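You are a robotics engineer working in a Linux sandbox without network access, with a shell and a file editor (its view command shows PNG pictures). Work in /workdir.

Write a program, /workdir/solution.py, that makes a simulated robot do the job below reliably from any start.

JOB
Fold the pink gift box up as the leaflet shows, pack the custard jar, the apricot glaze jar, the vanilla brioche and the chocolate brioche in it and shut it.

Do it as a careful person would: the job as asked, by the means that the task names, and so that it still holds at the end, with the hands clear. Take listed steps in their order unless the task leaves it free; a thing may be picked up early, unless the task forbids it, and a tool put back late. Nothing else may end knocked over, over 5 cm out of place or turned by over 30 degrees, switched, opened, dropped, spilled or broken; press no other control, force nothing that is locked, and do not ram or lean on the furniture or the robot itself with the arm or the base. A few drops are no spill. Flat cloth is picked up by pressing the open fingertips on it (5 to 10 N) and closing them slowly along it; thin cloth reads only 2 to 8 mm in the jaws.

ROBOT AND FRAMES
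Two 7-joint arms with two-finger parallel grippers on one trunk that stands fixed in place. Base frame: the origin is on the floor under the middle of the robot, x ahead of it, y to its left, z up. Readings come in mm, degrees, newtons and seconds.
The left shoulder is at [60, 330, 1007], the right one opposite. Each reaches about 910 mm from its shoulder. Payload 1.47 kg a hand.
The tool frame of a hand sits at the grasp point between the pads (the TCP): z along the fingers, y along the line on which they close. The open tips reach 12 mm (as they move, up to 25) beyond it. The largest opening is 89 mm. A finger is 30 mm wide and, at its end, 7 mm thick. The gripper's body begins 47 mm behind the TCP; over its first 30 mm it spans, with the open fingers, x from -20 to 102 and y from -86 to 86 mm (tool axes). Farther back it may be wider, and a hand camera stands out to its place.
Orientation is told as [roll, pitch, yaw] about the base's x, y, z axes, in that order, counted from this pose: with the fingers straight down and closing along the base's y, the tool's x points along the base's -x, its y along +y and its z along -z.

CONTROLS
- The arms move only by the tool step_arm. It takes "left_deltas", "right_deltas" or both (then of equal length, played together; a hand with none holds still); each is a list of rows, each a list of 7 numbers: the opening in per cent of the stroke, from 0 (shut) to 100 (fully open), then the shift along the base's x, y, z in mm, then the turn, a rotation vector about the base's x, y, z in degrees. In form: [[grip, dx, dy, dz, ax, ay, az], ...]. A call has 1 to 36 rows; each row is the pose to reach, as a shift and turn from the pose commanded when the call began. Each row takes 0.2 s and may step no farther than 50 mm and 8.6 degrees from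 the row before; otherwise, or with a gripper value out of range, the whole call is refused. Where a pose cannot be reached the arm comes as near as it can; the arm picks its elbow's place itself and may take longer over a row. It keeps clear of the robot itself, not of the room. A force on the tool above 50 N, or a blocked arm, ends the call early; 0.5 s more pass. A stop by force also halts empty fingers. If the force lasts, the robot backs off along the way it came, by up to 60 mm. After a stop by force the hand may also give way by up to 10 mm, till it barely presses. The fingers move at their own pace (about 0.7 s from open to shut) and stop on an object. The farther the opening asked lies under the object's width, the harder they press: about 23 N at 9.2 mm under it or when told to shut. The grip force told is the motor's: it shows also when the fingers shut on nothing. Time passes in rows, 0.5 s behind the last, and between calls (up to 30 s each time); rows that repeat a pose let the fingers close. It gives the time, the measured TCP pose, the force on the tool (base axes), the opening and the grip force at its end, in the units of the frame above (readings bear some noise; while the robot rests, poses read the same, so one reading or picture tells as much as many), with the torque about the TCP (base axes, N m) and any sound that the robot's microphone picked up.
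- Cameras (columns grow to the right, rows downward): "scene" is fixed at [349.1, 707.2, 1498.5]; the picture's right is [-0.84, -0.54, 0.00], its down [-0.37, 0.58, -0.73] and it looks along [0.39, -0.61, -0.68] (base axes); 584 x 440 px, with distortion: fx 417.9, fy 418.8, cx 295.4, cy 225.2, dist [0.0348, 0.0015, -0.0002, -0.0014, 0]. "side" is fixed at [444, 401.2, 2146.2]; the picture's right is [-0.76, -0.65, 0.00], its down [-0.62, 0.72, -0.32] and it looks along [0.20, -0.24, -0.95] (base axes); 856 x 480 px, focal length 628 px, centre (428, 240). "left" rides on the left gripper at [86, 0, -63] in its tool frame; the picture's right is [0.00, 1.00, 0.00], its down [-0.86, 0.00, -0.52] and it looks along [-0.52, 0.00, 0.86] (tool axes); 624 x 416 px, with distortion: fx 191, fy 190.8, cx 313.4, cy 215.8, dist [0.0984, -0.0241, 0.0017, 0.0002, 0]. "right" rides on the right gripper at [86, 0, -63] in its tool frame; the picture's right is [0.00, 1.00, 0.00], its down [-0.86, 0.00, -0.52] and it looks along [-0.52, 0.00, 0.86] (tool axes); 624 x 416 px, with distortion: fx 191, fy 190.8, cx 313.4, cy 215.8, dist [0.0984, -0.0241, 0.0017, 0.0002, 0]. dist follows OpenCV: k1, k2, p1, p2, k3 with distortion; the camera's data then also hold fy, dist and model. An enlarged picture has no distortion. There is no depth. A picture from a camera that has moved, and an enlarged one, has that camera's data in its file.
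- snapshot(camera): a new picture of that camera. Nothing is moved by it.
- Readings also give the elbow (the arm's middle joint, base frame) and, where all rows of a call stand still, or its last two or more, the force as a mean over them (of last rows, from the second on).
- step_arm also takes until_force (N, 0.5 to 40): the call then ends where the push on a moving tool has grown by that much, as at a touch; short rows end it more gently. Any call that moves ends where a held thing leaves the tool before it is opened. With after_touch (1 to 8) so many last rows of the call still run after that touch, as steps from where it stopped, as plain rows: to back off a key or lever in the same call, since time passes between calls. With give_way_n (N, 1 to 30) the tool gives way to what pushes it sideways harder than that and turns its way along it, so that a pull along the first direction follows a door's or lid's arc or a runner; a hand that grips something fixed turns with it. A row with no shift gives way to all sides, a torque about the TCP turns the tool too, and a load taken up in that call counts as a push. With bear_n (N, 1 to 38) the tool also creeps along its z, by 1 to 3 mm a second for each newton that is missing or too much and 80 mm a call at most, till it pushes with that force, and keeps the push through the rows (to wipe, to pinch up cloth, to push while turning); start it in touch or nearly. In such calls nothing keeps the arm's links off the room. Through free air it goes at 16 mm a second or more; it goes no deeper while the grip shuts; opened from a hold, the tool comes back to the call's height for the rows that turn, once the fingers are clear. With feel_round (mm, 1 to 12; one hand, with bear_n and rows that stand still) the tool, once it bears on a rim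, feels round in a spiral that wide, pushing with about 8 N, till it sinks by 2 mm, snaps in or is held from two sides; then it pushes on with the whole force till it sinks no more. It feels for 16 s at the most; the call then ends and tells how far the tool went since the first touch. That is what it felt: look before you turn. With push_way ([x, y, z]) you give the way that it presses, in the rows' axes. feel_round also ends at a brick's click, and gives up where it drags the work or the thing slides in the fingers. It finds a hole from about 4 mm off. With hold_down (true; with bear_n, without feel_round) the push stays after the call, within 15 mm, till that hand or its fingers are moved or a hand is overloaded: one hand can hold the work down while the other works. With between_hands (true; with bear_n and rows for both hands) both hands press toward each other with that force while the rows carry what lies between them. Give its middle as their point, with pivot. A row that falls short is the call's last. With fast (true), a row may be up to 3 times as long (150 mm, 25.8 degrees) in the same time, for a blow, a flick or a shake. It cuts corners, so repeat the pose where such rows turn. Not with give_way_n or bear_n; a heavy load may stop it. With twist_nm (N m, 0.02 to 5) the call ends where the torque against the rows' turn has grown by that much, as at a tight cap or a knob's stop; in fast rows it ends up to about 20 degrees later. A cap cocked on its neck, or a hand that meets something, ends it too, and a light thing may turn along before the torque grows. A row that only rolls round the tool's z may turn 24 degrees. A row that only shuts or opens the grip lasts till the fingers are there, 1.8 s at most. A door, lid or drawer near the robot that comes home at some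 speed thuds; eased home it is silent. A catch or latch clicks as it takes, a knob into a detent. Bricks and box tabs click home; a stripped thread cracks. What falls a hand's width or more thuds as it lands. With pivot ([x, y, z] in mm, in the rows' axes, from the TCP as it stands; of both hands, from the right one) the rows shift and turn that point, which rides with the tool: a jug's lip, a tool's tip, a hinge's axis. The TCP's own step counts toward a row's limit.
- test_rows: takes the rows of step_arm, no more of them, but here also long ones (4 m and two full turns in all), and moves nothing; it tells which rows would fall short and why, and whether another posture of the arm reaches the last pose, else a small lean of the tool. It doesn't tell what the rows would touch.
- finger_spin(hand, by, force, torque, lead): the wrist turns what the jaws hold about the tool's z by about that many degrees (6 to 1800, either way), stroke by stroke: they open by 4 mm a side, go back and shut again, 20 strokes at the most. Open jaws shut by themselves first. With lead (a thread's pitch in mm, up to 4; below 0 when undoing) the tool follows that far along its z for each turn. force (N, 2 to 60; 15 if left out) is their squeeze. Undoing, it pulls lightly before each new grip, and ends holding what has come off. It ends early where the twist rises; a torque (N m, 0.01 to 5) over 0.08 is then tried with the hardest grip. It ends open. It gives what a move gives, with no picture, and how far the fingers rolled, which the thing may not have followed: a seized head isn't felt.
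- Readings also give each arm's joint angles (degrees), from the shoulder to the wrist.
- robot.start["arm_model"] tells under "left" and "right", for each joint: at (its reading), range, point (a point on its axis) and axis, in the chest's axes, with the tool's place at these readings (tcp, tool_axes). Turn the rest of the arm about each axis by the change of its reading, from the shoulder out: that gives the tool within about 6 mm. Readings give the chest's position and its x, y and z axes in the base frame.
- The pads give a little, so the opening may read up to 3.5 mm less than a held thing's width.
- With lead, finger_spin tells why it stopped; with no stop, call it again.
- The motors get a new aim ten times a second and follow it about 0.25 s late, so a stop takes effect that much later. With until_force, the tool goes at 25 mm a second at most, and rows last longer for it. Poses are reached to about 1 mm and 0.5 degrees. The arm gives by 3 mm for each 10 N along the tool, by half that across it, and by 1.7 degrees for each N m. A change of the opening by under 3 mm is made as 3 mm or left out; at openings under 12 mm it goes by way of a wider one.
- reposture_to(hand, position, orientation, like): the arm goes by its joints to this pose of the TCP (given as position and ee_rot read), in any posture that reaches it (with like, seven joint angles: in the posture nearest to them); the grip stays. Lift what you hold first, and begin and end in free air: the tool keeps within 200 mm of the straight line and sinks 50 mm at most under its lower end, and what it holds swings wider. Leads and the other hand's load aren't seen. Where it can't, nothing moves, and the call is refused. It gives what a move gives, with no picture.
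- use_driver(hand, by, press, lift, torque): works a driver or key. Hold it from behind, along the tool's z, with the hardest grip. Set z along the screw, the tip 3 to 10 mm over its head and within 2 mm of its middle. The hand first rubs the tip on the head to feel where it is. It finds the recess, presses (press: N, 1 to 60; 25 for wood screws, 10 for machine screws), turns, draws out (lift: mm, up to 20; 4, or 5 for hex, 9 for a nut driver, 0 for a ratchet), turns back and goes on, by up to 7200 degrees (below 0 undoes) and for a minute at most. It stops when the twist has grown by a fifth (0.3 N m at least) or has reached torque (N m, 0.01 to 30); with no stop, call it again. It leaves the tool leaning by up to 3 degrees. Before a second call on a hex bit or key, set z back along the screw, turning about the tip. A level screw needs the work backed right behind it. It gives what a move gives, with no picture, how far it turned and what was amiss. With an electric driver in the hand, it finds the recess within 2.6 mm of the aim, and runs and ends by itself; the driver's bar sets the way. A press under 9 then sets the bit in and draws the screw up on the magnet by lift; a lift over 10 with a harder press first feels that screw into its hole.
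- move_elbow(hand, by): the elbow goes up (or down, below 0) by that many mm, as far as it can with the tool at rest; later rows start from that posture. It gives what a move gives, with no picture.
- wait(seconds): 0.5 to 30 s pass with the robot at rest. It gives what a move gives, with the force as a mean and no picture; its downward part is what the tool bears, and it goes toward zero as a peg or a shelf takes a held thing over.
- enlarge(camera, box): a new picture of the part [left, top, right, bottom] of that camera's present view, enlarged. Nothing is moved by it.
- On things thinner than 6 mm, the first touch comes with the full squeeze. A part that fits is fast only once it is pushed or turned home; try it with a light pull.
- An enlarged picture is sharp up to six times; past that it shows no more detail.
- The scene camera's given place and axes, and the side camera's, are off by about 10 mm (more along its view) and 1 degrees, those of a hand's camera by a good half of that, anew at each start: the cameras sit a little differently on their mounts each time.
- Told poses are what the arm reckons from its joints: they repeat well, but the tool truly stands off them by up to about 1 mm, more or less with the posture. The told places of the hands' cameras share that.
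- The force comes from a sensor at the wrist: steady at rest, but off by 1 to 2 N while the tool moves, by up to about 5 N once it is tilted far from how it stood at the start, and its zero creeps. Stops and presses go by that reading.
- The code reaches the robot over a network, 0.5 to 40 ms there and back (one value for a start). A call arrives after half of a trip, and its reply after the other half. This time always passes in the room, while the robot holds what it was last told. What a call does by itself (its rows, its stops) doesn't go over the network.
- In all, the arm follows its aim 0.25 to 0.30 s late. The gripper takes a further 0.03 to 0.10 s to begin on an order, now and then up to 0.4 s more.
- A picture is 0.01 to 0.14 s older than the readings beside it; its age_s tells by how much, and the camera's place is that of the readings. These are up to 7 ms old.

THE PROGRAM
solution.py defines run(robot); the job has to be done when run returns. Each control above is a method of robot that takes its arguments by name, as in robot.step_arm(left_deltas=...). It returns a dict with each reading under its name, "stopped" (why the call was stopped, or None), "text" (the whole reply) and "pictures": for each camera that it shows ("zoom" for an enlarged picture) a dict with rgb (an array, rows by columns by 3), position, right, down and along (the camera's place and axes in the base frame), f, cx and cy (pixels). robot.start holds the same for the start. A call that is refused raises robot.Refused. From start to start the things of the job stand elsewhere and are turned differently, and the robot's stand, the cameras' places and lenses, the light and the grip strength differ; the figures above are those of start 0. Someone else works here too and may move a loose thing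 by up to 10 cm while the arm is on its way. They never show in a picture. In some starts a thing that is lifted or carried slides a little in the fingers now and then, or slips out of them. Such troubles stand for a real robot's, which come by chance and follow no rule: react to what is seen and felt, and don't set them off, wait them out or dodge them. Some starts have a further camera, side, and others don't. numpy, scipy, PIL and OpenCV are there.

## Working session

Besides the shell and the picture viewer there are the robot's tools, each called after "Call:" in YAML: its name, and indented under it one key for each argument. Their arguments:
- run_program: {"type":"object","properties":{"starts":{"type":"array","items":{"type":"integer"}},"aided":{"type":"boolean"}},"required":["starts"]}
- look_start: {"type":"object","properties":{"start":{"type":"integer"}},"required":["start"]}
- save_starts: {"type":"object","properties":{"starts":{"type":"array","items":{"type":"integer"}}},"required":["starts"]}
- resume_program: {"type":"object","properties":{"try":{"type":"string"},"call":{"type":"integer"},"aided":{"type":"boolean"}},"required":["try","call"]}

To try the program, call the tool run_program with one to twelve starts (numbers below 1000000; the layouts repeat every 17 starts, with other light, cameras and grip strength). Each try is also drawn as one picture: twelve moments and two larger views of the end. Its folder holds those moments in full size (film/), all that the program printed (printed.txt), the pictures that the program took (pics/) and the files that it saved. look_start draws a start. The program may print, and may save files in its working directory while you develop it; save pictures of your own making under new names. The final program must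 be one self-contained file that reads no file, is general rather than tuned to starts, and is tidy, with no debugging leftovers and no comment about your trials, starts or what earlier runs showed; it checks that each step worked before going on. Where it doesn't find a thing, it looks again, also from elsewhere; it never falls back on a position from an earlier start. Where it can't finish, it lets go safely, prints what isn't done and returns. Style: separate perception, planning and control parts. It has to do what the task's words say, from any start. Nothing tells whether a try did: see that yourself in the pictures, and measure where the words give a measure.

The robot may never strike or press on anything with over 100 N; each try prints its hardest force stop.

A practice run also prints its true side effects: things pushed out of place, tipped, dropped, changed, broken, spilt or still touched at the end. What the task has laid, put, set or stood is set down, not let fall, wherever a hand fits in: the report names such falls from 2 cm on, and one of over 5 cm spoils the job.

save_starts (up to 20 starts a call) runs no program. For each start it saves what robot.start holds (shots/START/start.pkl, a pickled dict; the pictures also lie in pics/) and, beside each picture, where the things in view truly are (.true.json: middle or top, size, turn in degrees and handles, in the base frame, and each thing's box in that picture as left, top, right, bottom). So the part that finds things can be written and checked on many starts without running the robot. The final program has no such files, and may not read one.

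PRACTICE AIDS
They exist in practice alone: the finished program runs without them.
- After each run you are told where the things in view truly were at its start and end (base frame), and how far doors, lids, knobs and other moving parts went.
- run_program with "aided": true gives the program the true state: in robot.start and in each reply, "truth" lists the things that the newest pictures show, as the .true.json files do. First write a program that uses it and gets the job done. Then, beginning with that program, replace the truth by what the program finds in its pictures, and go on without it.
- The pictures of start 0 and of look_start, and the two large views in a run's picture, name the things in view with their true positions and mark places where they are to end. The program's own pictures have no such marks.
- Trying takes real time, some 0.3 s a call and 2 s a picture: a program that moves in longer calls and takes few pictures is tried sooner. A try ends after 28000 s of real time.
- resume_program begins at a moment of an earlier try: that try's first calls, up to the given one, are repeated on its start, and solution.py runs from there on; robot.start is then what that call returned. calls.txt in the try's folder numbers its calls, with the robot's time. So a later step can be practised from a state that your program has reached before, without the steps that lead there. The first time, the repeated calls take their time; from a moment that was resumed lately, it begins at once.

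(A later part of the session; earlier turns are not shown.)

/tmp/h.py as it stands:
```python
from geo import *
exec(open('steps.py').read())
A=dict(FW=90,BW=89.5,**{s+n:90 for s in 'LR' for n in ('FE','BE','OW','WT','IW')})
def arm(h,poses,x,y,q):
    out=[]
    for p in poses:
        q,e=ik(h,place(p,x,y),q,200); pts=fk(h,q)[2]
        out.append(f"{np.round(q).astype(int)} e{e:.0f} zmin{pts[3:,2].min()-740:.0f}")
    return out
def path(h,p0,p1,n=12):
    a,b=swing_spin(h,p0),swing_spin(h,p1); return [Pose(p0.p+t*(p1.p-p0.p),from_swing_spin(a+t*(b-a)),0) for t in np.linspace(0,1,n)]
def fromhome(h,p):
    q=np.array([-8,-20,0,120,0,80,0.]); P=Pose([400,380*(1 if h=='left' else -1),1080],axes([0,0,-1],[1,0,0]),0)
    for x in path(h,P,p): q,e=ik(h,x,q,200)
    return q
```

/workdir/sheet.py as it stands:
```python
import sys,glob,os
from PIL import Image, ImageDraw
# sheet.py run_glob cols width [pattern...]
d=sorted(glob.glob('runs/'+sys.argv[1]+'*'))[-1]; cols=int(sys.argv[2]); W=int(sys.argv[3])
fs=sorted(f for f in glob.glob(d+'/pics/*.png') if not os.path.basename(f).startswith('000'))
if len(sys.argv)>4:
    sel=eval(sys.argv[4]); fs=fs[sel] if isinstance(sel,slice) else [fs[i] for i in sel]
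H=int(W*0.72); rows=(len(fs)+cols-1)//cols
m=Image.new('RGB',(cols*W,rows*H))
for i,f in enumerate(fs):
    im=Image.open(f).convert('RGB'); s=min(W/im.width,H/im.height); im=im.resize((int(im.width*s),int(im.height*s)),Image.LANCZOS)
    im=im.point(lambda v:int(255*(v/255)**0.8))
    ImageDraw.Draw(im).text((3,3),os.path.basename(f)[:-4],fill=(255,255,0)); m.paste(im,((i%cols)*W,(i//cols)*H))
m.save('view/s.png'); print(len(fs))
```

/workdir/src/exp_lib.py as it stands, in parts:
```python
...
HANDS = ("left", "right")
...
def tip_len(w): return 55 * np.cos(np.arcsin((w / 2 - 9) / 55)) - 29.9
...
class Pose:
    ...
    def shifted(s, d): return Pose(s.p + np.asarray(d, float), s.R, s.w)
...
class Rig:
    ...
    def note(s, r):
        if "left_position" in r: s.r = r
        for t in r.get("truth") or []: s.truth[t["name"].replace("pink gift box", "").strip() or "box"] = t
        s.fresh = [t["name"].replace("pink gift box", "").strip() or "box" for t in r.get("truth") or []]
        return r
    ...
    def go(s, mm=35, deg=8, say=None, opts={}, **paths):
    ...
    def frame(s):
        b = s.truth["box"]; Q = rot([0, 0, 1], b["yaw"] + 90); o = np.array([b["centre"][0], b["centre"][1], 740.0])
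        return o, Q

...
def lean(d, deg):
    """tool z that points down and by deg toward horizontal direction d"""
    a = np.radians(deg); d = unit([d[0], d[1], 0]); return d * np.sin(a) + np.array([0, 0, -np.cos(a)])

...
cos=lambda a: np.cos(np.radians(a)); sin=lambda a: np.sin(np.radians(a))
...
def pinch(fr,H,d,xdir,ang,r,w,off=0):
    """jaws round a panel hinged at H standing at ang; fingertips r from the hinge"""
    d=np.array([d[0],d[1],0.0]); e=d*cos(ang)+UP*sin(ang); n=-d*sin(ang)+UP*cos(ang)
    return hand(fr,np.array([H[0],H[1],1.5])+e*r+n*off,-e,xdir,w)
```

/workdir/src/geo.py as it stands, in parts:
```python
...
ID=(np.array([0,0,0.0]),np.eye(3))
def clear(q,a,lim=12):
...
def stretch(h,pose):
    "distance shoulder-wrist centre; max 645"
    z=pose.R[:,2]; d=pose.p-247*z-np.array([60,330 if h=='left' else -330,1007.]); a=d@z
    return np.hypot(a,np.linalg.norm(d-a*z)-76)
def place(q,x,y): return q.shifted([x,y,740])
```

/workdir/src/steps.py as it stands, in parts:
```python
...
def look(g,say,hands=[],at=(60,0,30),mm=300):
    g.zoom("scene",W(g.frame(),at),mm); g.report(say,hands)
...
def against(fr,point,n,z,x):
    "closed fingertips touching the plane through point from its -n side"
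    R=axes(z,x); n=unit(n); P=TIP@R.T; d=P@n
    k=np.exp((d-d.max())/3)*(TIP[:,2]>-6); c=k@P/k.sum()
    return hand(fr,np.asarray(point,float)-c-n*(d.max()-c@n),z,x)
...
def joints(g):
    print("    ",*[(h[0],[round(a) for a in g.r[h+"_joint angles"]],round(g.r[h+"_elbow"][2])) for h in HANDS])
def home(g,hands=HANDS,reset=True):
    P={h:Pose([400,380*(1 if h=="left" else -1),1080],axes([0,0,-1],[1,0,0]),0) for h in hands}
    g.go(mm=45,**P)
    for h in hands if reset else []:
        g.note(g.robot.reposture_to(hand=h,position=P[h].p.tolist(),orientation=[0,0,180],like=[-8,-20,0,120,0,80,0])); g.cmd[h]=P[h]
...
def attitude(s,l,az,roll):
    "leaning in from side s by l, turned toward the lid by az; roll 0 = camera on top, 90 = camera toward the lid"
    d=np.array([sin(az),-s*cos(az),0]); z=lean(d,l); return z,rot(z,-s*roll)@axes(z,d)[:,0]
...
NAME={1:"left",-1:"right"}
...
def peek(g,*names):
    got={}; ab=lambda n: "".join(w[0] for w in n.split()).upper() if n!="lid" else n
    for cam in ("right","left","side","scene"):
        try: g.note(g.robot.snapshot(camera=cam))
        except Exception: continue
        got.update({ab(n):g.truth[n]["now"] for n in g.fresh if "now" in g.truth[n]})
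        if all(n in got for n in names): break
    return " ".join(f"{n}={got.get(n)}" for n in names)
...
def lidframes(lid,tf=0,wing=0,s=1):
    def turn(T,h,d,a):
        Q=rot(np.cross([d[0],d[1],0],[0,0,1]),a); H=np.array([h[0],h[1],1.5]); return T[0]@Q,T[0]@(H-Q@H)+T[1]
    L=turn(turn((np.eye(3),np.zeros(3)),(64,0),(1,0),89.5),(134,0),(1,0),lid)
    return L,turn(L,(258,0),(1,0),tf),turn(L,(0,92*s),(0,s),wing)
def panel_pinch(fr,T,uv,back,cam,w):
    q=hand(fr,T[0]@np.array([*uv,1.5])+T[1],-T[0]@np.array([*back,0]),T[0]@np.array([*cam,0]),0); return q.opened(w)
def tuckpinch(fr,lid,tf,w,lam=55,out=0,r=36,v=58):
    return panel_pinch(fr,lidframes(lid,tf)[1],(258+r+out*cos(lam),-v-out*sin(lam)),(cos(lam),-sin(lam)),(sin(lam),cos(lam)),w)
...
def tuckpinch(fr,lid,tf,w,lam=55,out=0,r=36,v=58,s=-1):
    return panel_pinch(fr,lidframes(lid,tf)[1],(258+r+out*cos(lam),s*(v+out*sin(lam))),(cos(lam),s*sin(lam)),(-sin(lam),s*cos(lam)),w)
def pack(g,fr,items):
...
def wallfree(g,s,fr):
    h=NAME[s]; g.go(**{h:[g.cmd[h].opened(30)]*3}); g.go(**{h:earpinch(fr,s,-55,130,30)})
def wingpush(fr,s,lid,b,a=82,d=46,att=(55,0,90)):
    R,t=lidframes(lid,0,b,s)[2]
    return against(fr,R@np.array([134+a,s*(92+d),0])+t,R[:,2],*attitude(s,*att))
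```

```bash
cd /workdir
cd src; cat >> steps.py <<'EOF'
def wingpinch(fr,s,lid,wing,w,lam=45,out=0,a=78,d=42,cam=1):
    return panel_pinch(fr,lidframes(lid,0,wing,s)[2],(134+a+out*sin(lam),s*(92+d+out*cos(lam))),(sin(lam),s*cos(lam)),(cam*cos(lam),-cam*s*sin(lam)),w)
EOF
cat > /tmp/t.py <<'EOF'
exec(open('/tmp/h.py').read())
K=[(-8,0),(-8,30),(-8,60),(-8,80),(0,93),(15,93),(30,92),(43,91)]
for x,y,cam in ((541,111,-1),(680,111,1),(680,111,-1)):
  print(x,y,cam)
  for s in (1,-1):
    h=NAME[s]; P=[wingpinch(ID,s,l,b,3,cam=cam) for l,b in K]
    for (l,b),p,o in zip(K,P,arm(h,P,x,y,fromhome(h,place(P[0],x,y)))):
        print(h[0],l,b,round(stretch(h,place(p,x,y))),o,clear(p,dict(A,lid=l,TF=80,LLW=b,RLW=b),8).replace('f+/LLW:-0 f-/LLW:-0','') if s==1 and x==680 else '')
EOF
PYTHONPATH=. python3 /tmp/t.py; grep -n "" ../runs/039_start0/calls.txt | sed -n 346,358p | tr '\n' ';'
```

```text
541 111 -1
l -8 0 528 [-10  31   0  92  44  79  67] e0 zmin270 
l -8 30 408 [ -3  11  -1 121  56  49  80] e0 zmin283 
l -8 60 326 [  6   0   6 137  63  16 105] e0 zmin292 
l -8 80 313 [-47  -3  63 146  13  -1 174] e0 zmin294 
l 0 93 287 [-73 -18 101 148  41 -12 174] e0 zmin274 
l 15 93 242 [-140  -16  174  155   41  -51  174] e5 zmin209 
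l 30 92 228 [-146  -36  174  155   35  -83  174] e79 zmin124 
l 43 91 231 [-153  -55  174  148   30  -94  174] e127 zmin49 
r -8 0 525 [ 3 33 14 92 46 59 82] e0 zmin270 
r -8 30 428 [ 11  17  14 116  58  28  99] e0 zmin283 
r -8 60 393 [ 43  13  -8 127  31   2 158] e0 zmin291 
r -8 80 413 [104  39 -69 120  52  18 174] e0 zmin294 
r 0 93 413 [116  95 -96 117  90  54 174] e31 zmin245 
r 15 93 374 [125  93 -83 124  90  26 174] e51 zmin209 
r 30 92 357 [129  98 -71 125  90   5 174] e88 zmin122 
r 43 91 364 [140 117 -66 126  87   8 174] e161 zmin64 
680 111 1
l -8 0 663 [-19  75  47  27   0  92 -86] e10 zmin269 f+/LLW:0 f-/LLW:-0
l -8 30 544 [-40  46  50  89   9  44 -68] e0 zmin283 f+/LLW:0 f-/LLW:-0
l -8 60 464 [-30  27  39 112  13  14 -38] e0 zmin292 f+/LLW:0 f-/LLW:-0
l -8 80 447 [  6  21   4 116   0   7   1] e0 zmin294 f+/LLW:0 f-/LLW:-0
l 0 93 418 [ 51  25 -41 123  -9  -5  32] e0 zmin274 f+/LLW:0 f-/LLW:-0
l 15 93 373 [ 66  40 -54 133   0 -33  38] e0 zmin222 f+/LLW:0 f-/LLW:-0
l 30 92 359 [ 68  59 -51 135  17 -55  43] e0 zmin136 
l 43 91 355 [ 66  75 -47 128  35 -68  45] e0 zmin58 
r -8 0 661 [ -1  75  47  29   0  77 -74] e9 zmin269 
r -8 30 560 [-13  48  43  84   5  32 -49] e0 zmin283 
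r -8 60 516 [14 33 13 98  1 12 -6] e0 zmin292 
r -8 80 526 [ 43  34 -17  95  -8  17  30] e0 zmin294 
r 0 93 517 [ 65  41 -40  97 -16  15  58] e0 zmin274 
r 15 93 474 [ 87  57 -64 109 -19  -4  80] e0 zmin225 
r 30 92 452 [ 98  85 -77 115  -6 -14  94] e0 zmin165 
r 43 91 453 [105 110 -81 115   8 -11 105] e0 zmin108 
680 111 -1
l -8 0 663 [-19  75  47  27   0  92  94] e10 zmin269 f+/LLW:-0 f-/LLW:0
l -8 30 544 [-40  46  50  89   9  44 112] e0 zmin283 f+/LLW:-0 f-/LLW:0
l -8 60 464 [-30  27  39 112  13  14 142] e0 zmin292 f+/LLW:-0 f-/LLW:0
l -8 80 447 [ 12  21  -1 116   8   7 174] e0 zmin294 f+/LLW:-0 f-/LLW:0
l 0 93 418 [ 56  28 -40 121  34  -4 174] e0 zmin274 f+/LLW:-0 f-/LLW:0
l 15 93 373 [ 35  29 -13 130  32 -38 174] e0 zmin209 f+/LLW:-0 f-/LLW:0
l 30 92 359 [ 18  43   6 130  26 -69 174] e0 zmin119 
l 43 91 355 [ 14  58   8 122  19 -90 174] e0 zmin37  cam/table:-4
r -8 0 661 [ -1  75  47  29   0  77 106] e9 zmin269 
r -8 30 560 [-13  48  43  84   5  32 131] e0 zmin283 
r -8 60 516 [ 14  33  13  98   1  12 174] e0 zmin292 
r -8 80 526 [ 71  48 -51  92  47  25 174] e0 zmin294 
r 0 93 517 [ 89  91 -95  91  90  50 174] e28 zmin264 
r 15 93 474 [ 98  89 -81 100  90  21 174] e26 zmin209 
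r 30 92 452 [ 99  93 -71  98 103  -3 174] e0 zmin118 
r 43 91 453 [ 98 106 -70  91 114 -16 174] e0 zmin37 
346:346 719.1 s snapshot;347:347 722.0 s step_arm;348:348 722.7 s reposture_to;349:349 724.3 s reposture_to;350:350 727.4 s step_arm;351:351 729.1 s step_arm;352:352 729.9 s step_arm;353:353 729.9 s enlarge;354:354 734.0 s step_arm;355:355 735.7 s step_arm;356:356 735.7 s enlarge;357:357 738.0 s step_arm;358:358 738.0 s enlarge;
```

```bash
cd /workdir; cat >> src/steps.py <<'EOF'
def crease_tuck(g,fr,top=142,hold=15):
    L=lambda say,h="right":look(g,say,[h],at=(40,0,130),mm=170)
    T=lambda tf,w=0,out=0,lid=None:tuckpinch(fr,np.interp(tf,[60,140],[-8,-25]) if lid is None else lid,tf,w,50,out)
    g.go(right=[T(0,50,90),T(0,50)]); g.go(right=[T(0)]*4)
    g.go(right=[T(x) for x in np.linspace(0,top,24)],mm=10); L("tf")
    g.note(g.robot.wait(seconds=hold))
    g.go(right=[T(x,lid=np.interp(x,[80,top],[-10,-25])) for x in np.linspace(top,80,10)]); g.go(right=[T(80,30,lid=-10)]*3); g.go(right=T(80,30,90,lid=-10))
def both(f): return {NAME[s]:f(s) for s in (1,-1)}
EOF
cat > /tmp/e.py <<'EOF'
def run(robot):
    g = Rig(robot); g.cams={"scene":g.note(robot.snapshot(camera="scene"))["pictures"]["scene"]}
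    fr=(np.array([540,110,740.0]),np.eye(3)); g.cmd["left"].w=0
    L=lambda say:(look(g,say,HANDS,at=(20,0,110),mm=170),print("   ",peek(g,"LLW","RLW","lid","TF"),g.r["left_ft_torque"],g.r["right_ft_torque"]))
    crease_tuck(g,fr); wallfree(g,1,fr); home(g)
    P=lambda s,b,w=0,out=0,lid=-9:wingpinch(fr,s,lid,b,w,58,out)
    g.go(**both(lambda s:[P(s,0,40,90),P(s,0,40)])); g.go(**both(lambda s:[P(s,0)]*4)); L("pinched")
    for a,b in ((0,40),(40,80)): g.go(**both(lambda s:[P(s,x) for x in np.linspace(a,b,8)]),mm=10); L(f"w{b}")
    joints(g)
    g.go(**both(lambda s:[P(s,x) for x in np.linspace(80,42,8)]),mm=10); g.go(**both(lambda s:[P(s,42,25)]*3)); g.go(**both(lambda s:P(s,42,25,70))); L("free")
    fr=g.frame()
    K=lambda s,lid,b:wingpush(fr,s,lid,b,90,38)
    g.go(**both(lambda s:[K(s,-8,30).shifted([0,s*70,30]),K(s,-8,30).shifted([0,s*25,0]),K(s,-8,30)]))
    g.go(**both(lambda s:[K(s,-8,x) for x in np.linspace(30,100,10)]),mm=8); L("in")
    for a,b in ((-8,15),(15,35),(35,55)): g.go(**both(lambda s:[K(s,x,100) for x in np.linspace(a,b,6)]),mm=8); L(f"lid{b}")
    g.go(**both(lambda s:K(s,55,100).shifted([0,s*40,5])),mm=8); L("let go")
EOF
cat src/exp_lib.py src/steps.py /tmp/e.py > solution.py
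```

```text
(no output)
```

Call:
resume_program:
  try: "039_start0"
  call: 352
  aided: true

```text
start 0: the program ran to its end; ended at 797 s after 47 calls; force stops 0; side effects: none; picture: runs/040_start0/film.png
truly, at the start (base frame, mm): pink gift box middle [562.0, 131.0, 741.0], turned -84.0 degrees; custard jar middle [673.0, -223.0, 774.0], turned -175.0 degrees; pink gift box inside top [566.0, 132.0, 743.0], turned -84.0 degrees; apricot glaze jar middle [771.0, -304.0, 774.0], turned -175.0 degrees; vanilla brioche middle [762.0, -215.0, 774.0], turned 5.0 degrees; chocolate brioche middle [681.0, -313.0, 774.0], turned 5.0 degrees; pink gift box front wall middle [463.0, 121.0, 741.0], turned to 0.0 degrees (shut 90.0, open 0.0); pink gift box right front ear middle [477.0, -7.0, 741.0], turned to 0.0 degrees (shut 90.0, open 0.0); pink gift box left front ear middle [451.0, 249.0, 741.0], turned to -0.0 degrees (shut 90.0, open 0.0); pink gift box right outer wall middle [576.0, -7.0, 741.0], turned to 0.0 degrees (shut 90.0, open 0.0); pink gift box left outer wall middle [548.0, 270.0, 741.0], turned to 0.0 degrees (shut 90.0, open 0.0); pink gift box right wall top middle [580.0, -46.0, 741.0], turned to 0.0 degrees (shut 90.0, open 0.0); pink gift box back wall middle [661.0, 141.0, 741.0], turned to -0.0 degrees (shut 90.0, open 0.0); pink gift box left wall top middle [544.0, 308.0, 741.0], turned to 0.0 degrees (shut 90.0, open 0.0); pink gift box right inner wall middle [584.0, -84.0, 741.0], turned to 0.0 degrees (shut 90.0, open 0.0); pink gift box right back ear middle [673.0, 13.0, 741.0], turned to 0.0 degrees (shut 90.0, open 0.0)
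truly, at the end (base frame, mm): pink gift box middle [523.0, 108.0, 741.0], turned -89.0 degrees; custard jar middle [555.0, 147.0, 765.0], turned -179.0 degrees; pink gift box inside top [527.0, 108.0, 743.0], turned -89.0 degrees; apricot glaze jar middle [556.0, 68.0, 765.0], turned -179.0 degrees; vanilla brioche middle [500.0, 149.0, 765.0], turned 2.0 degrees; chocolate brioche middle [504.0, 67.0, 765.0], turned 2.0 degrees; pink gift box right wall top middle [525.0, 8.0, 812.0], turned to 93.6 degrees (shut 90.0, open 0.0); pink gift box left wall top middle [522.0, 208.0, 812.0], turned to 93.3 degrees (shut 90.0, open 0.0); pink gift box right lid wing middle [537.0, 13.0, 859.0], turned to 82.0 degrees (shut 90.0, open 0.0); pink gift box left lid wing middle [534.0, 204.0, 859.0], turned to 82.0 degrees (shut 90.0, open 0.0); pink gift box right outer wall middle [525.0, 5.0, 777.0], turned to 89.6 degrees (shut 90.0, open 0.0); pink gift box left outer wall middle [522.0, 212.0, 777.0], turned to 89.6 degrees (shut 90.0, open 0.0); pink gift box right inner wall middle [525.0, 12.0, 777.0], turned to 85.8 degrees (shut 90.0, open 0.0); pink gift box left inner wall middle [522.0, 205.0, 777.0], turned to 86.1 degrees (shut 90.0, open 0.0); pink gift box lid middle [560.0, 109.0, 870.0], turned to 23.0 degrees (shut 90.0, open 0.0); pink gift box tuck flap middle [504.0, 108.0, 918.0], turned to 79.9 degrees (shut 90.0, open 0.0)
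truly, parts that move: pink gift box front wall turns from 90 (shut) to 0 (open) degrees: 0 at the start, 0 to 89.9 on the way, 89.9 at the end; pink gift box right front ear turns from 90 (shut) to 0 (open) degrees: 0 at the start, 0 to 89.6 on the way, 89.6 at the end; pink gift box left front ear turns from 90 (shut) to 0 (open) degrees: -0 at the start, -0 to 89.6 on the way, 89.6 at the end; pink gift box right outer wall turns from 90 (shut) to 0 (open) degrees: 0 at the start, 0 to 89.6 on the way, 89.6 at the end; pink gift box left outer wall turns from 90 (shut) to 0 (open) degrees: 0 at the start, 0 to 89.8 on the way, 89.6 at the end; pink gift box right wall top turns from 90 (shut) to 0 (open) degrees: 0 at the start, 0 to 93.7 on the way, 93.6 at the end; pink gift box back wall turns from 90 (shut) to 0 (open) degrees: -0 at the start, -0 to 89.6 on the way, 89.6 at the end; pink gift box left wall top turns from 90 (shut) to 0 (open) degrees: 0 at the start, 0 to 94.4 on the way, 93.3 at the end
tf #7 lF(1.5,-1.5,5.6) rF(-0.5,-0.3,5.4) e(0.6,-0.1,4.2) w2.8 g19.9 | 540,109,742 y-90 t0 FW=90 LFE=90 LIW=86 LLW=4 LOW=90 LWT=94 lid=-20 RWT=94 TF=140
pinched #19 lF(-0.8,-0.5,0.3) w3.1 g20.3 rF(-0.1,-0.1,-0.4) w2.8 g20.1 | 540,110,741 y-90 t0 LIW=86 LOW=90 LWT=93 lid=-9 RBE=90 ROW=90 RWT=94 TF=80
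    LLW=-0.1 RLW=0.1 lid=-9.4 TF=79.9 [0.1, -0.02, 0.01] [0.03, 0.05, 0.0]
w40 #22 lF(0.1,0.3,-0.6) w3.1 g19.7 rF(-0.4,0.5,-1.3) w3.1 g19.8 | 540,110,742 y-90 t0 LLW=39 LOW=90 LWT=93 lid=-9 RBE=90 RIW=86 RLW=40 ROW=90 RWT=94 TF=80
    LLW=38.9 RLW=39.8 lid=-9.3 TF=79.9 [0.02, -0.05, -0.04] [-0.08, -0.03, 0.12]
w80 #25 lF(0.0,0.0,0.7) w3.1 g19.1 rF(0.1,1.0,0.0) w3.1 g20.4 | 540,109,742 y-90 t0 LLW=79 LOW=90 LWT=93 lid=-10 RBE=90 RIW=86 RLW=80 ROW=90 RWT=94 TF=80
    LLW=79.2 RLW=79.9 lid=-9.5 TF=79.9 [-0.05, -0.07, -0.07] [0.0, 0.0, 0.15]
     ('l', [18, 1, -5, 133, 1, 23, 3], 1299) ('r', [49, 17, -15, 112, -8, 30, 33], 1272)
free #30 lF(-0.4,-0.2,0.7) rF(-0.1,0.1,-0.2) | 540,110,741 y-90 t0 LLW=38 LOW=90 LWT=93 lid=-9 RBE=90 RIW=86 RLW=39 ROW=90 RWT=94 TF=80
    LLW=38.5 RLW=38.9 lid=-8.9 TF=79.9 [0.1, -0.05, 0.04] [0.0, -0.04, -0.01]
in #34 lF(0.2,6.4,-0.8) e(0.6,3.8,-0.2) rF(0.4,-5.9,-1.0) e(1.2,-4.0,-0.1) | 526,109,742 y-89 t0 LLW=90 LOW=90 LWT=93 lid=-3 RBE=90 RIW=86 RLW=92 ROW=90 RWT=94 TF=80
    LLW=90.5 RLW=91.6 lid=-3.1 TF=79.9 [0.21, -0.05, 0.05] [0.0, 0.02, -0.03]
lid15 #37 lF(-0.4,6.5,3.2) e(1.1,3.5,1.9) rF(0.9,-6.5,2.6) e(2.0,-4.0,2.0) | 523,109,741 y-89 t0 LLW=91 LOW=90 LWT=93 lid=18 RBE=90 RIW=86 RLW=93 ROW=90 RWT=94 TF=80
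    LLW=91.0 RLW=92.9 lid=17.5 TF=79.9 [0.12, -0.11, 0.09] [0.05, -0.06, -0.08]
lid35 #40 lF(-0.6,5.8,2.5) e(0.8,2.9,1.7) rF(-0.4,-6.3,2.5) e(1.4,-4.0,1.9) | 523,109,741 y-89 t0 LLW=92 LOW=90 LWT=93 lid=38 RBE=90 RFE=90 RIW=86 RLW=96 ROW=90 RWT=94
    LLW=91.5 RLW=96.5 lid=37.9 TF=79.9 [0.1, -0.1, 0.1] [0.06, -0.05, -0.07]
lid55 #44 lF(-0.2,2.1,1.0) rF(-0.4,-1.4,0.1) | 523,108,741 y-89 t0 LIW=86 LLW=95 LOW=90 LWT=93 lid=38 RIW=86 RLW=100 ROW=90 RWT=94 TF=80
    LLW=94.8 RLW=99.8 lid=37.9 TF=79.9 [0.07, -0.07, 0.08] [0.05, -0.02, -0.01]
let go #47 lF(-0.2,0.2,0.3) rF(-0.2,0.0,-0.6) | 523,108,741 y-89 t0 LIW=86 LLW=82 LOW=90 LWT=93 lid=23 RIW=86 RLW=82 ROW=90 RWT=94 TF=80
    LLW=82.0 RLW=82.0 lid=23.0 TF=79.9 [0.12, -0.06, 0.05] [0.04, -0.02, -0.02]
```

```bash
cd /workdir; grep "!" runs/040_start0/printed.txt; python3 - <<'EOF'
import glob,os
fs=sorted(f for f in glob.glob('runs/040_start0/pics/*.png') if not os.path.basename(f).startswith('000'))
print([(i,os.path.basename(f)[:-4]) for i,f in enumerate(fs)])
EOF
python3 sheet.py 040 4 480 "slice(-12,None)"; sed -n 378,400p runs/040_start0/calls.txt | tr '\n' ';'
```

```text
[(0, '404_scene'), (1, '409_zoom'), (2, '422_zoom'), (3, '423_right'), (4, '425_zoom'), (5, '426_right'), (6, '428_zoom'), (7, '429_right'), (8, '433_zoom'), (9, '434_right'), (10, '437_zoom'), (11, '438_right'), (12, '440_zoom'), (13, '441_right'), (14, '443_zoom'), (15, '444_right'), (16, '445_left'), (17, '447_zoom'), (18, '448_right'), (19, '450_zoom'), (20, '451_right')]
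12
378 782.0 s step_arm;379 783.4 s step_arm;380 784.5 s step_arm;381 784.5 s enlarge;382 784.5 s snapshot;383 787.2 s step_arm;384 790.0 s step_arm;385 790.0 s enlarge;386 790.0 s snapshot;387 791.7 s step_arm;388 791.7 s enlarge;389 791.8 s snapshot;390 793.5 s step_arm;391 793.5 s enlarge;392 793.5 s snapshot;393 793.5 s snapshot;394 795.4 s step_arm;395 795.5 s enlarge;396 795.5 s snapshot;397 797.2 s step_arm;398 797.2 s enlarge;399 797.2 s snapshot;
```

View /workdir/view/s.png

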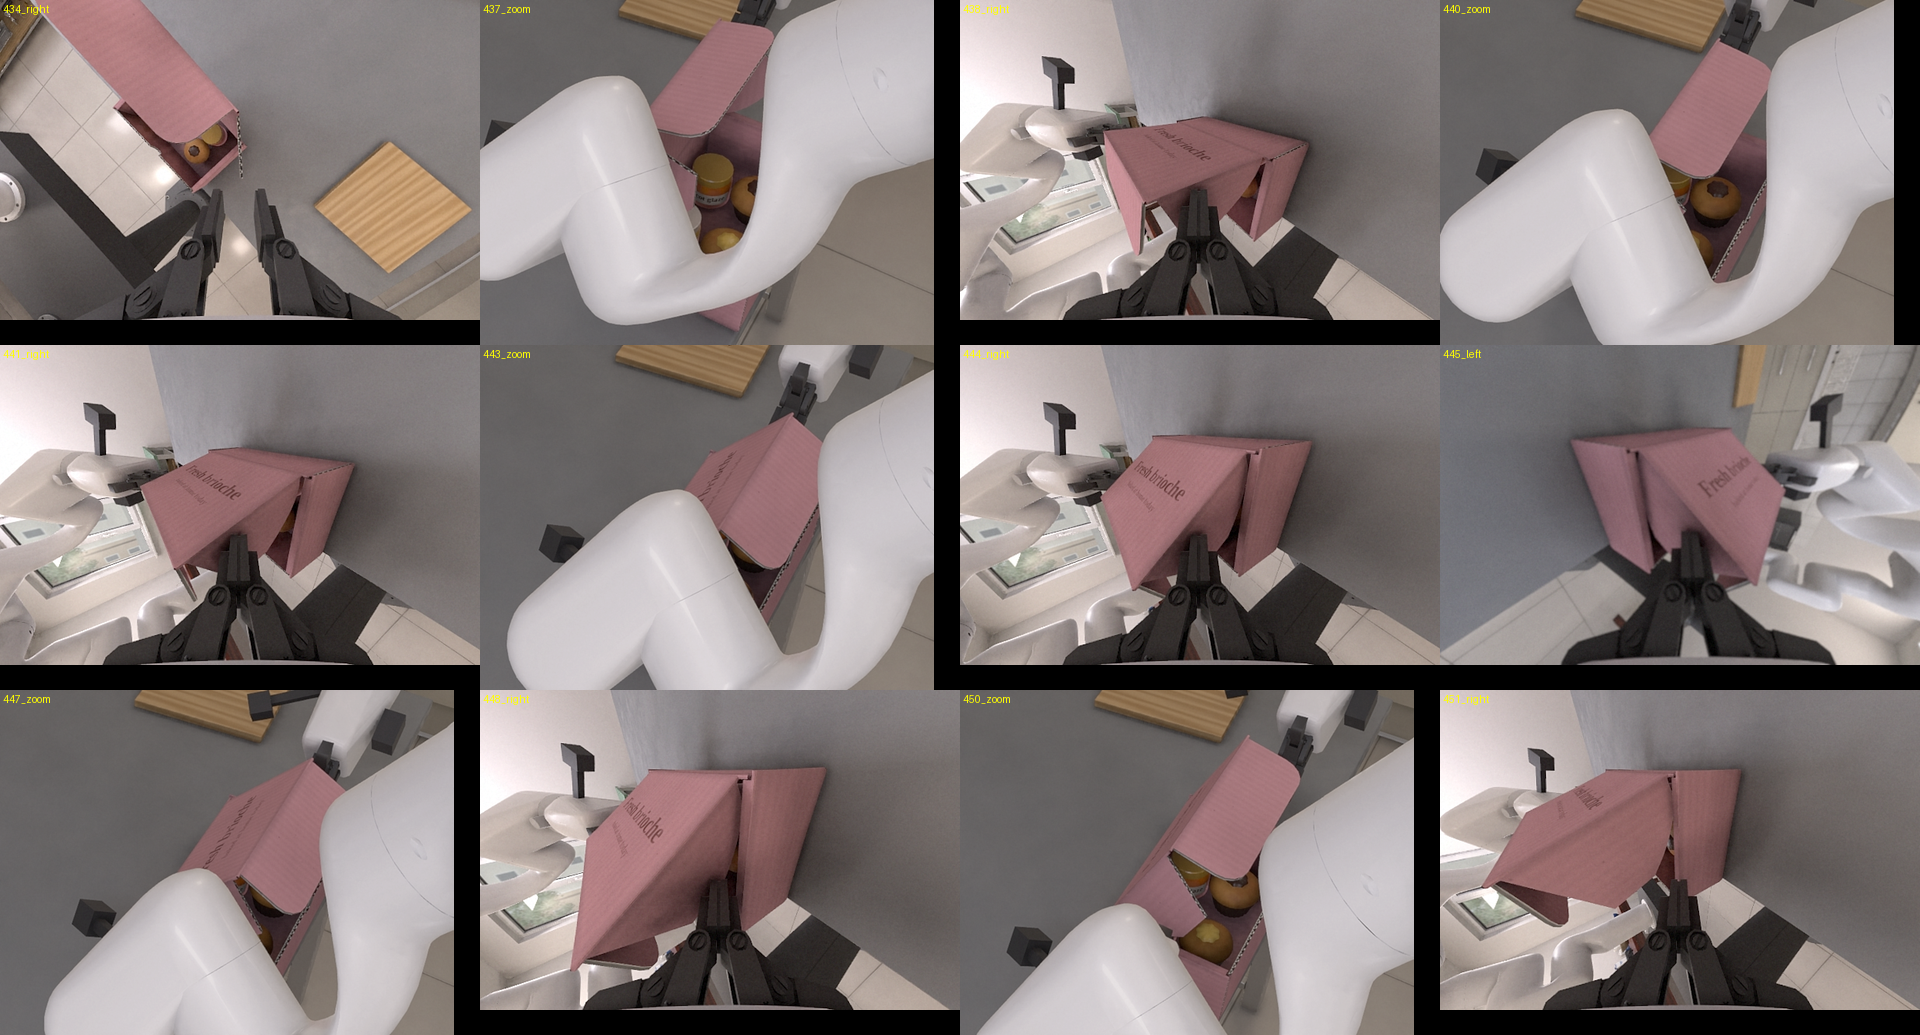

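```bash
cd /workdir
cat >> src/steps.py <<'EOF'
def lidpress(fr,lid,a=95,v=30,dz=0):
    R,t=lidframes(lid)[0]
    return against(fr,R@np.array([134+a,v,dz])+t,R[:,2],*attitude(1,35,0,90))
def tuckpush(fr,lid,tf,r=38,v=-30,az=40,l=58):
    R,t=lidframes(lid,tf)[1]; z=lean([cos(az),sin(az)],l)
    return against(fr,R@np.array([258+r,v,0])+t,R[:,2],z,np.cross(z,[0,1,0]))
EOF
cat > /tmp/e.py <<'EOF'
def run(robot):
    g = Rig(robot); g.cams={"scene":g.note(robot.snapshot(camera="scene"))["pictures"]["scene"]}
    fr=(np.array([540,110,740.0]),np.eye(3))
    L=lambda say:(look(g,say,HANDS,at=(20,0,110),mm=170),print("   ",peek(g,"LLW","RLW","lid","TF")))
    K=lambda s,lid,b=100:wingpush(fr,s,lid,b,86,38)
    g.go(**both(lambda s:[K(s,-8).shifted([0,s*130,40]),K(s,-8).shifted([0,s*75,0])]))
    g.go(**both(lambda s:K(s,-8)),mm=6); L("in")
    for a,b in ((-8,35),(35,50)): g.go(**both(lambda s:[K(s,x) for x in np.linspace(a,b,8)]),mm=8); L(f"lid{b}")
    g.go(**both(lambda s:K(s,50).shifted([0,s*40,5])),mm=8); L("let go")
    fr=g.frame()
    g.go(left=[K(1,50).shifted([0,60,120]),lidpress(fr,15).shifted([0,0,30]),lidpress(fr,15)],right=[K(-1,50).shifted([-60,-70,60]),tuckpush(fr,56,60).shifted([-50,-40,30])]); joints(g)
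    g.go(left=[lidpress(fr,x) for x in np.linspace(15,56,10)],mm=8); L("pressed")
    g.go(right=[tuckpush(fr,56,60).shifted([-10,0,0])]+[tuckpush(fr,56,x) for x in np.linspace(60,117,8)],mm=8); L("tucked"); joints(g)
    g.go(left=[lidpress(fr,x) for x in np.linspace(56,66,4)],right=[tuckpush(fr,x,117) for x in np.linspace(56,66,4)],mm=5); L("entered")
    g.go(right=g.cmd["right"].shifted([-40,-20,20]),mm=10); L("off")
    g.go(left=[lidpress(fr,x) for x in np.linspace(66,85,8)],mm=5); L("85")
    g.go(left=lidpress(fr,90,dz=12),mm=2,opts=dict(until_force=15)); L("home")
    g.go(left=g.cmd["left"].shifted([0,0,90]),mm=5); home(g); L("free"); g.note(robot.wait(seconds=20)); L("later")
EOF
cat src/exp_lib.py src/steps.py /tmp/e.py > solution.py
```

```text
(no output)
```

Call:
resume_program:
  try: "040_start0"
  call: 380
  aided: true

```text
start 0: the program ran to its end; ended at 853 s after 69 calls; force stops 0; side effects: none; picture: runs/041_start0/film.png
truly, at the start (base frame, mm): pink gift box middle [562.0, 131.0, 741.0], turned -84.0 degrees; custard jar middle [673.0, -223.0, 774.0], turned -175.0 degrees; pink gift box inside top [566.0, 132.0, 743.0], turned -84.0 degrees; apricot glaze jar middle [771.0, -304.0, 774.0], turned -175.0 degrees; vanilla brioche middle [762.0, -215.0, 774.0], turned 5.0 degrees; chocolate brioche middle [681.0, -313.0, 774.0], turned 5.0 degrees; pink gift box front wall middle [463.0, 121.0, 741.0], turned to 0.0 degrees (shut 90.0, open 0.0); pink gift box right front ear middle [477.0, -7.0, 741.0], turned to 0.0 degrees (shut 90.0, open 0.0); pink gift box left front ear middle [451.0, 249.0, 741.0], turned to -0.0 degrees (shut 90.0, open 0.0); pink gift box right outer wall middle [576.0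, -7.0, 741.0], turned to 0.0 degrees (shut 90.0, open 0.0); pink gift box left outer wall middle [548.0, 270.0, 741.0], turned to 0.0 degrees (shut 90.0, open 0.0); pink gift box right wall top middle [580.0, -46.0, 741.0], turned to 0.0 degrees (shut 90.0, open 0.0); pink gift box back wall middle [661.0, 141.0, 741.0], turned to -0.0 degrees (shut 90.0, open 0.0); pink gift box left wall top middle [544.0, 308.0, 741.0], turned to 0.0 degrees (shut 90.0, open 0.0); pink gift box right inner wall middle [584.0, -84.0, 741.0], turned to 0.0 degrees (shut 90.0, open 0.0); pink gift box right back ear middle [673.0, 13.0, 741.0], turned to 0.0 degrees (shut 90.0, open 0.0)
truly, at the end (base frame, mm): pink gift box middle [564.0, 86.0, 741.0], turned -101.0 degrees; custard jar middle [604.0, 116.0, 765.0], turned 169.0 degrees; pink gift box inside top [568.0, 85.0, 743.0], turned -101.0 degrees; apricot glaze jar middle [588.0, 40.0, 765.0], turned 169.0 degrees; vanilla brioche middle [551.0, 131.0, 765.0], turned -11.0 degrees; chocolate brioche middle [537.0, 49.0, 765.0], turned -11.0 degrees; pink gift box left lid wing middle [641.0, 184.0, 878.0], turned to 42.9 degrees (shut 90.0, open 0.0); pink gift box left wall top middle [583.0, 184.0, 812.0], turned to 93.3 degrees (shut 90.0, open 0.0); pink gift box left front ear middle [548.0, 191.0, 776.0], turned to 89.6 degrees (shut 90.0, open 0.0); pink gift box tuck flap middle [617.0, 75.0, 945.0], turned to 82.1 degrees (shut 90.0, open 0.0); pink gift box left outer wall middle [584.0, 187.0, 777.0], turned to 89.6 degrees (shut 90.0, open 0.0); pink gift box left inner wall middle [582.0, 180.0, 777.0], turned to 86.1 degrees (shut 90.0, open 0.0); pink gift box front wall middle [501.0, 98.0, 777.0],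 turned to 89.4 degrees (shut 90.0, open 0.0); pink gift box lid middle [638.0, 71.0, 874.0], turned to -8.7 degrees (shut 90.0, open 0.0); pink gift box right lid wing middle [597.0, -32.0, 878.0], turned to 51.0 degrees (shut 90.0, open 0.0)
truly, parts that move: pink gift box front wall turns from 90 (shut) to 0 (open) degrees: 0 at the start, 0 to 90.3 on the way, 89.4 at the end; pink gift box right front ear turns from 90 (shut) to 0 (open) degrees: 0 at the start, 0 to 89.6 on the way, 89.6 at the end; pink gift box left front ear turns from 90 (shut) to 0 (open) degrees: -0 at the start, -0 to 89.6 on the way, 89.6 at the end; pink gift box right outer wall turns from 90 (shut) to 0 (open) degrees: 0 at the start, 0 to 89.6 on the way, 89.6 at the end; pink gift box left outer wall turns from 90 (shut) to 0 (open) degrees: 0 at the start, 0 to 89.8 on the way, 89.6 at the end; pink gift box right wall top turns from 90 (shut) to 0 (open) degrees: 0 at the start, 0 to 93.6 on the way, 93.5 at the end; pink gift box back wall turns from 90 (shut) to 0 (open) degrees: -0 at the start, -0 to 89.6 on the way, 89.1 at the end; pink gift box left wall top turns from 90 (shut) to 0 (open) degrees: 0 at the start, 0 to 94.4 on the way, 93.3 at the end
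in #5 lF(-0.2,2.2,-0.2) rF(-0.9,-1.9,-0.3) | 544,110,742 y-90 t1 LLW=96 LOW=90 LWT=93 lid=-12 RBE=90 RIW=86 RLW=95 ROW=90 RWT=94 TF=80
    LLW=95.5 RLW=95.4 lid=-12.2 TF=79.9
lid35 #8 lF(-0.4,0.1,0.3) rF(-0.2,-0.1,-0.6) | 544,110,741 y-90 t0 LIW=86 LLW=51 LOW=90 LWT=93 RBE=90 RFE=90 RIW=86 RLW=51 ROW=90 RWT=94
    LLW=51.3 RLW=51.3 lid=-6.2 TF=None
lid50 #14 lF(-0.1,0.3,0.6) rF(0.0,-0.1,-0.5) | 544,110,741 y-90 t0 FW=90 LIW=86 LLW=51 LOW=90 LWT=93 RBE=90 RIW=86 RLW=51 ROW=90 RWT=94
    LLW=51.3 RLW=51.3 lid=None TF=None
let go #20 lF(-0.2,0.0,0.0) rF(-0.1,0.1,-0.6) | 544,110,741 y-90 t0 FW=90 LIW=86 LLW=51 LOW=90 LWT=93 RBE=90 RIW=86 RLW=51 ROW=90 RWT=94
    LLW=51.3 RLW=51.3 lid=None TF=None
     ('l', [13, 20, -8, 104, 44, 61, -18], 1265) ('r', [-15, 25, 77, 152, 39, -51, -15], 1267)
pressed #27 lF(-0.1,-0.0,0.6) rF(0.1,0.1,-0.4) | 564,86,741 y-101 t0 BW=89 FW=90 LFE=90 LIW=86 LLW=51 LOW=90 LWT=93 lid=-9 RWT=94 TF=82
    LLW=51.0 RLW=None lid=-8.7 TF=82.1
tucked #33 lF(-0.1,-0.0,0.5) rF(0.1,0.0,-0.5) | 564,86,741 y-101 t0 FW=90 LFE=90 LIW=86 LLW=51 LOW=90 LWT=93 lid=-9 RFE=90 RWT=94 TF=82
    LLW=51.0 RLW=None lid=-8.7 TF=82.1
     ('l', [15, 13, -6, 119, 48, 53, -23], 1281) ('r', [2, 46, 56, 136, 29, -57, -22], 1189)
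entered #39 lF(-0.2,-0.0,0.6) rF(-0.0,0.1,-0.1) | 564,86,741 y-101 t0 FW=90 LFE=90 LIW=86 LLW=51 LOW=90 LWT=93 RFE=90 RIW=86 ROW=90 RWT=94
    LLW=51.0 RLW=None lid=None TF=None
off #45 lF(-0.2,-0.0,0.4) rF(0.1,0.1,-0.5) | 564,86,741 y-101 t0 FW=90 LFE=90 LIW=86 LLW=51 LOW=90 LWT=93 lid=-9 RFE=90 RWT=94 TF=82
    LLW=51.0 RLW=None lid=-8.7 TF=82.1
85 #51 lF(-0.3,0.0,0.3) rF(0.2,0.0,-0.4) | 564,86,741 y-101 t0 BW=89 FW=90 LFE=90 LIW=86 LLW=43 LOW=90 LWT=93 lid=-9 RFE=90 RWT=94
    LLW=42.9 RLW=None lid=-8.7 TF=None
home #57 lF(-1.7,0.8,13.9) e(2.7,0.5,8.1) rF(0.2,0.0,-0.5) | 564,86,741 y-101 t0 BW=89 FW=90 LFE=90 LIW=86 LLW=43 LOW=90 LWT=93 RFE=90 RIW=86 RWT=94
    LLW=42.9 RLW=None lid=None TF=None
free #66 lF(-0.3,-0.2,0.3) rF(0.1,0.2,0.3) | 564,86,741 y-101 t0 FW=89 LFE=90 LIW=86 LLW=43 LOW=90 LWT=93 lid=-9 RLW=51 TF=82
    LLW=42.9 RLW=51.0 lid=-8.7 TF=82.1
later #69 lF(0.0,0.0,0.4) rF(0.0,0.0,0.1) | 564,86,741 y-101 t0 FW=89 LFE=90 LIW=86 LLW=43 LOW=90 LWT=93 lid=-9 RLW=51 TF=82
    LLW=42.9 RLW=51.0 lid=-8.7 TF=82.1
```

```bash
cd /workdir; python3 sheet.py 041 3 600 "slice(1,4)"; cd src; cat > /tmp/t.py <<'EOF'
exec(open('/tmp/h.py').read())
for b in (30,40,60,80,90,100):
    q=wingpush(ID,1,-8,b,86,38); print(b,np.round(q.p+q.R[:,2]*tip_len(0),1))
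EOF
PYTHONPATH=. python3 /tmp/t.py
```

```text
3
30 [ 75.5 126.8 153.6]
40 [ 69.1 123.8 154.1]
60 [ 58.5 115.1 155. ]
80 [ 47.9 104.3 155.2]
90 [ 39.7  96.9 155.4]
100 [ 32.6  91.1 155.7]
```

View /workdir/view/s.png

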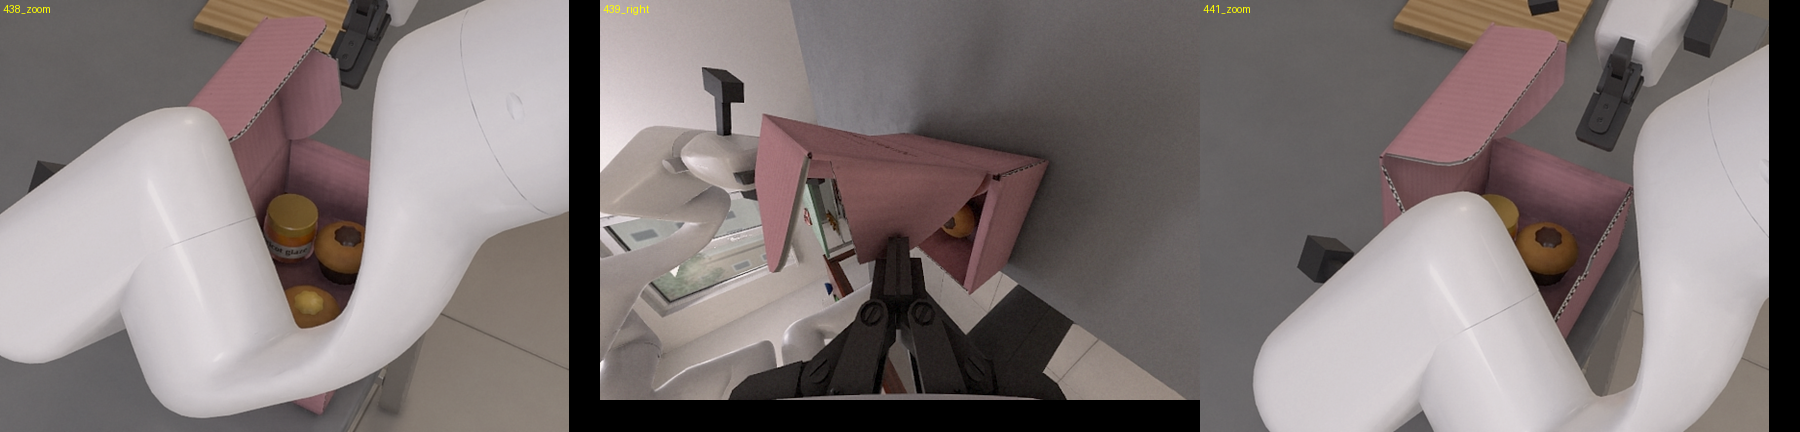

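```bash
cd /workdir; python3 - <<'EOF'
s=open('/tmp/e.py').read()
s=s.replace("wingpush(fr,s,lid,b,86,38)","wingpush(fr,s,lid,b,86,33,(55,20,90))")
s=s.replace("[K(s,-8).shifted([0,s*130,40]),K(s,-8).shifted([0,s*75,0])]","[K(s,-8,25).shifted([0,s*70,30]),K(s,-8,25).shifted([0,s*20,0]),K(s,-8,25)]")
s=s.replace("g.go(**both(lambda s:K(s,-8)),mm=6)","g.go(**both(lambda s:[K(s,-8,x) for x in np.linspace(25,100,10)]),mm=6)")
s=s.replace('''L("let go")''','''L("let go")\n    if g.truth["lid"]["now"]<15: return''')
open('/tmp/e.py','w').write(s)
EOF
cat src/exp_lib.py src/steps.py /tmp/e.py > solution.py
```

```text
(no output)
```

Call:
resume_program:
  try: "040_start0"
  call: 380
  aided: true

```text
start 0: the program ran to its end; ended at 798 s after 20 calls; force stops 0; side effects: none; picture: runs/042_start0/film.png
truly, at the start (base frame, mm): pink gift box middle [562.0, 131.0, 741.0], turned -84.0 degrees; custard jar middle [673.0, -223.0, 774.0], turned -175.0 degrees; pink gift box inside top [566.0, 132.0, 743.0], turned -84.0 degrees; apricot glaze jar middle [771.0, -304.0, 774.0], turned -175.0 degrees; vanilla brioche middle [762.0, -215.0, 774.0], turned 5.0 degrees; chocolate brioche middle [681.0, -313.0, 774.0], turned 5.0 degrees; pink gift box front wall middle [463.0, 121.0, 741.0], turned to 0.0 degrees (shut 90.0, open 0.0); pink gift box right front ear middle [477.0, -7.0, 741.0], turned to 0.0 degrees (shut 90.0, open 0.0); pink gift box left front ear middle [451.0, 249.0, 741.0], turned to -0.0 degrees (shut 90.0, open 0.0); pink gift box right outer wall middle [576.0, -7.0, 741.0], turned to 0.0 degrees (shut 90.0, open 0.0); pink gift box left outer wall middle [548.0, 270.0, 741.0], turned to 0.0 degrees (shut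 90.0, open 0.0); pink gift box right wall top middle [580.0, -46.0, 741.0], turned to 0.0 degrees (shut 90.0, open 0.0); pink gift box back wall middle [661.0, 141.0, 741.0], turned to -0.0 degrees (shut 90.0, open 0.0); pink gift box left wall top middle [544.0, 308.0, 741.0], turned to 0.0 degrees (shut 90.0, open 0.0); pink gift box right inner wall middle [584.0, -84.0, 741.0], turned to 0.0 degrees (shut 90.0, open 0.0); pink gift box right back ear middle [673.0, 13.0, 741.0], turned to 0.0 degrees (shut 90.0, open 0.0)
truly, at the end (base frame, mm): pink gift box middle [532.0, 109.0, 741.0], turned -89.0 degrees; custard jar middle [565.0, 147.0, 765.0], turned -179.0 degrees; pink gift box inside top [536.0, 109.0, 743.0], turned -89.0 degrees; apricot glaze jar middle [564.0, 68.0, 765.0], turned -179.0 degrees; vanilla brioche middle [510.0, 150.0, 765.0], turned 1.0 degrees; chocolate brioche middle [513.0, 68.0, 765.0], turned 2.0 degrees; pink gift box right wall top middle [533.0, 9.0, 812.0], turned to 93.6 degrees (shut 90.0, open 0.0); pink gift box left wall top middle [530.0, 209.0, 812.0], turned to 93.3 degrees (shut 90.0, open 0.0); pink gift box left lid wing middle [569.0, 217.0, 875.0], turned to 53.6 degrees (shut 90.0, open 0.0); pink gift box right lid wing middle [571.0, 2.0, 875.0], turned to 54.6 degrees (shut 90.0, open 0.0); pink gift box right outer wall middle [533.0, 6.0, 777.0], turned to 89.6 degrees (shut 90.0, open 0.0); pink gift box left outer wall middle [530.0, 213.0, 777.0], turned to 89.6 degrees (shut 90.0, open 0.0); pink gift box right inner wall middle [533.0, 13.0, 777.0], turned to 85.8 degrees (shut 90.0, open 0.0); pink gift box left inner wall middle [531.0, 205.0, 777.0], turned to 86.1 degrees (shut 90.0, open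 0.0); pink gift box right back ear middle [567.0, 9.0, 775.0], turned to 89.6 degrees (shut 90.0, open 0.0); pink gift box lid middle [592.0, 110.0, 875.0], turned to 1.0 degrees (shut 90.0, open 0.0)
truly, parts that move: pink gift box front wall turns from 90 (shut) to 0 (open) degrees: 0 at the start, 0 to 89.9 on the way, 89.9 at the end; pink gift box right front ear turns from 90 (shut) to 0 (open) degrees: 0 at the start, 0 to 0 on the way, 0 at the end; pink gift box left front ear turns from 90 (shut) to 0 (open) degrees: -0 at the start, -0 to -0 on the way, -0 at the end; pink gift box right outer wall turns from 90 (shut) to 0 (open) degrees: 0 at the start, 0 to 89.6 on the way, 89.6 at the end; pink gift box left outer wall turns from 90 (shut) to 0 (open) degrees: 0 at the start, 0 to 89.6 on the way, 89.6 at the end; pink gift box right wall top turns from 90 (shut) to 0 (open) degrees: 0 at the start, 0 to 93.6 on the way, 93.6 at the end; pink gift box back wall turns from 90 (shut) to 0 (open) degrees: -0 at the start, -0 to -0 on the way, -0 at the end; pink gift box left wall top turns from 90 (shut) to 0 (open) degrees: 0 at the start, 0 to 93.3 on the way, 93.3 at the end
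in #5 lF(0.0,3.6,0.1) e(0.2,2.1,0.0) rF(0.8,-3.3,-0.5) | 536,109,741 y-90 t0 LIW=86 LLW=99 LOW=90 LWT=93 lid=-3 RIW=86 RLW=101 ROW=90 RWT=94 TF=80
    LLW=99.1 RLW=100.9 lid=-3.1 TF=79.9
lid35 #8 lF(-0.4,0.9,0.6) rF(0.2,-1.0,-0.1) | 532,109,741 y-89 t0 LIW=86 LLW=94 LOW=90 LWT=93 lid=5 RIW=86 RLW=95 ROW=90 RWT=94 TF=80
    LLW=93.7 RLW=95.3 lid=5.0 TF=79.9
lid50 #11 lF(-0.2,0.1,0.2) rF(0.1,-0.0,-0.5) | 532,109,741 y-89 t0 LIW=86 LLW=54 LOW=90 LWT=93 RBE=90 RIW=86 RLW=55 ROW=90 RWT=94
    LLW=53.6 RLW=54.6 lid=1.0 TF=None
let go #17 lF(0.0,0.2,0.1) rF(-0.2,0.0,-0.7) | 532,109,741 y-89 t0 FW=90 LLW=54 LOW=90 LWT=93 RBE=90 RIW=86 RLW=55 ROW=90 RWT=94
    LLW=53.6 RLW=54.6 lid=1.0 TF=None
```

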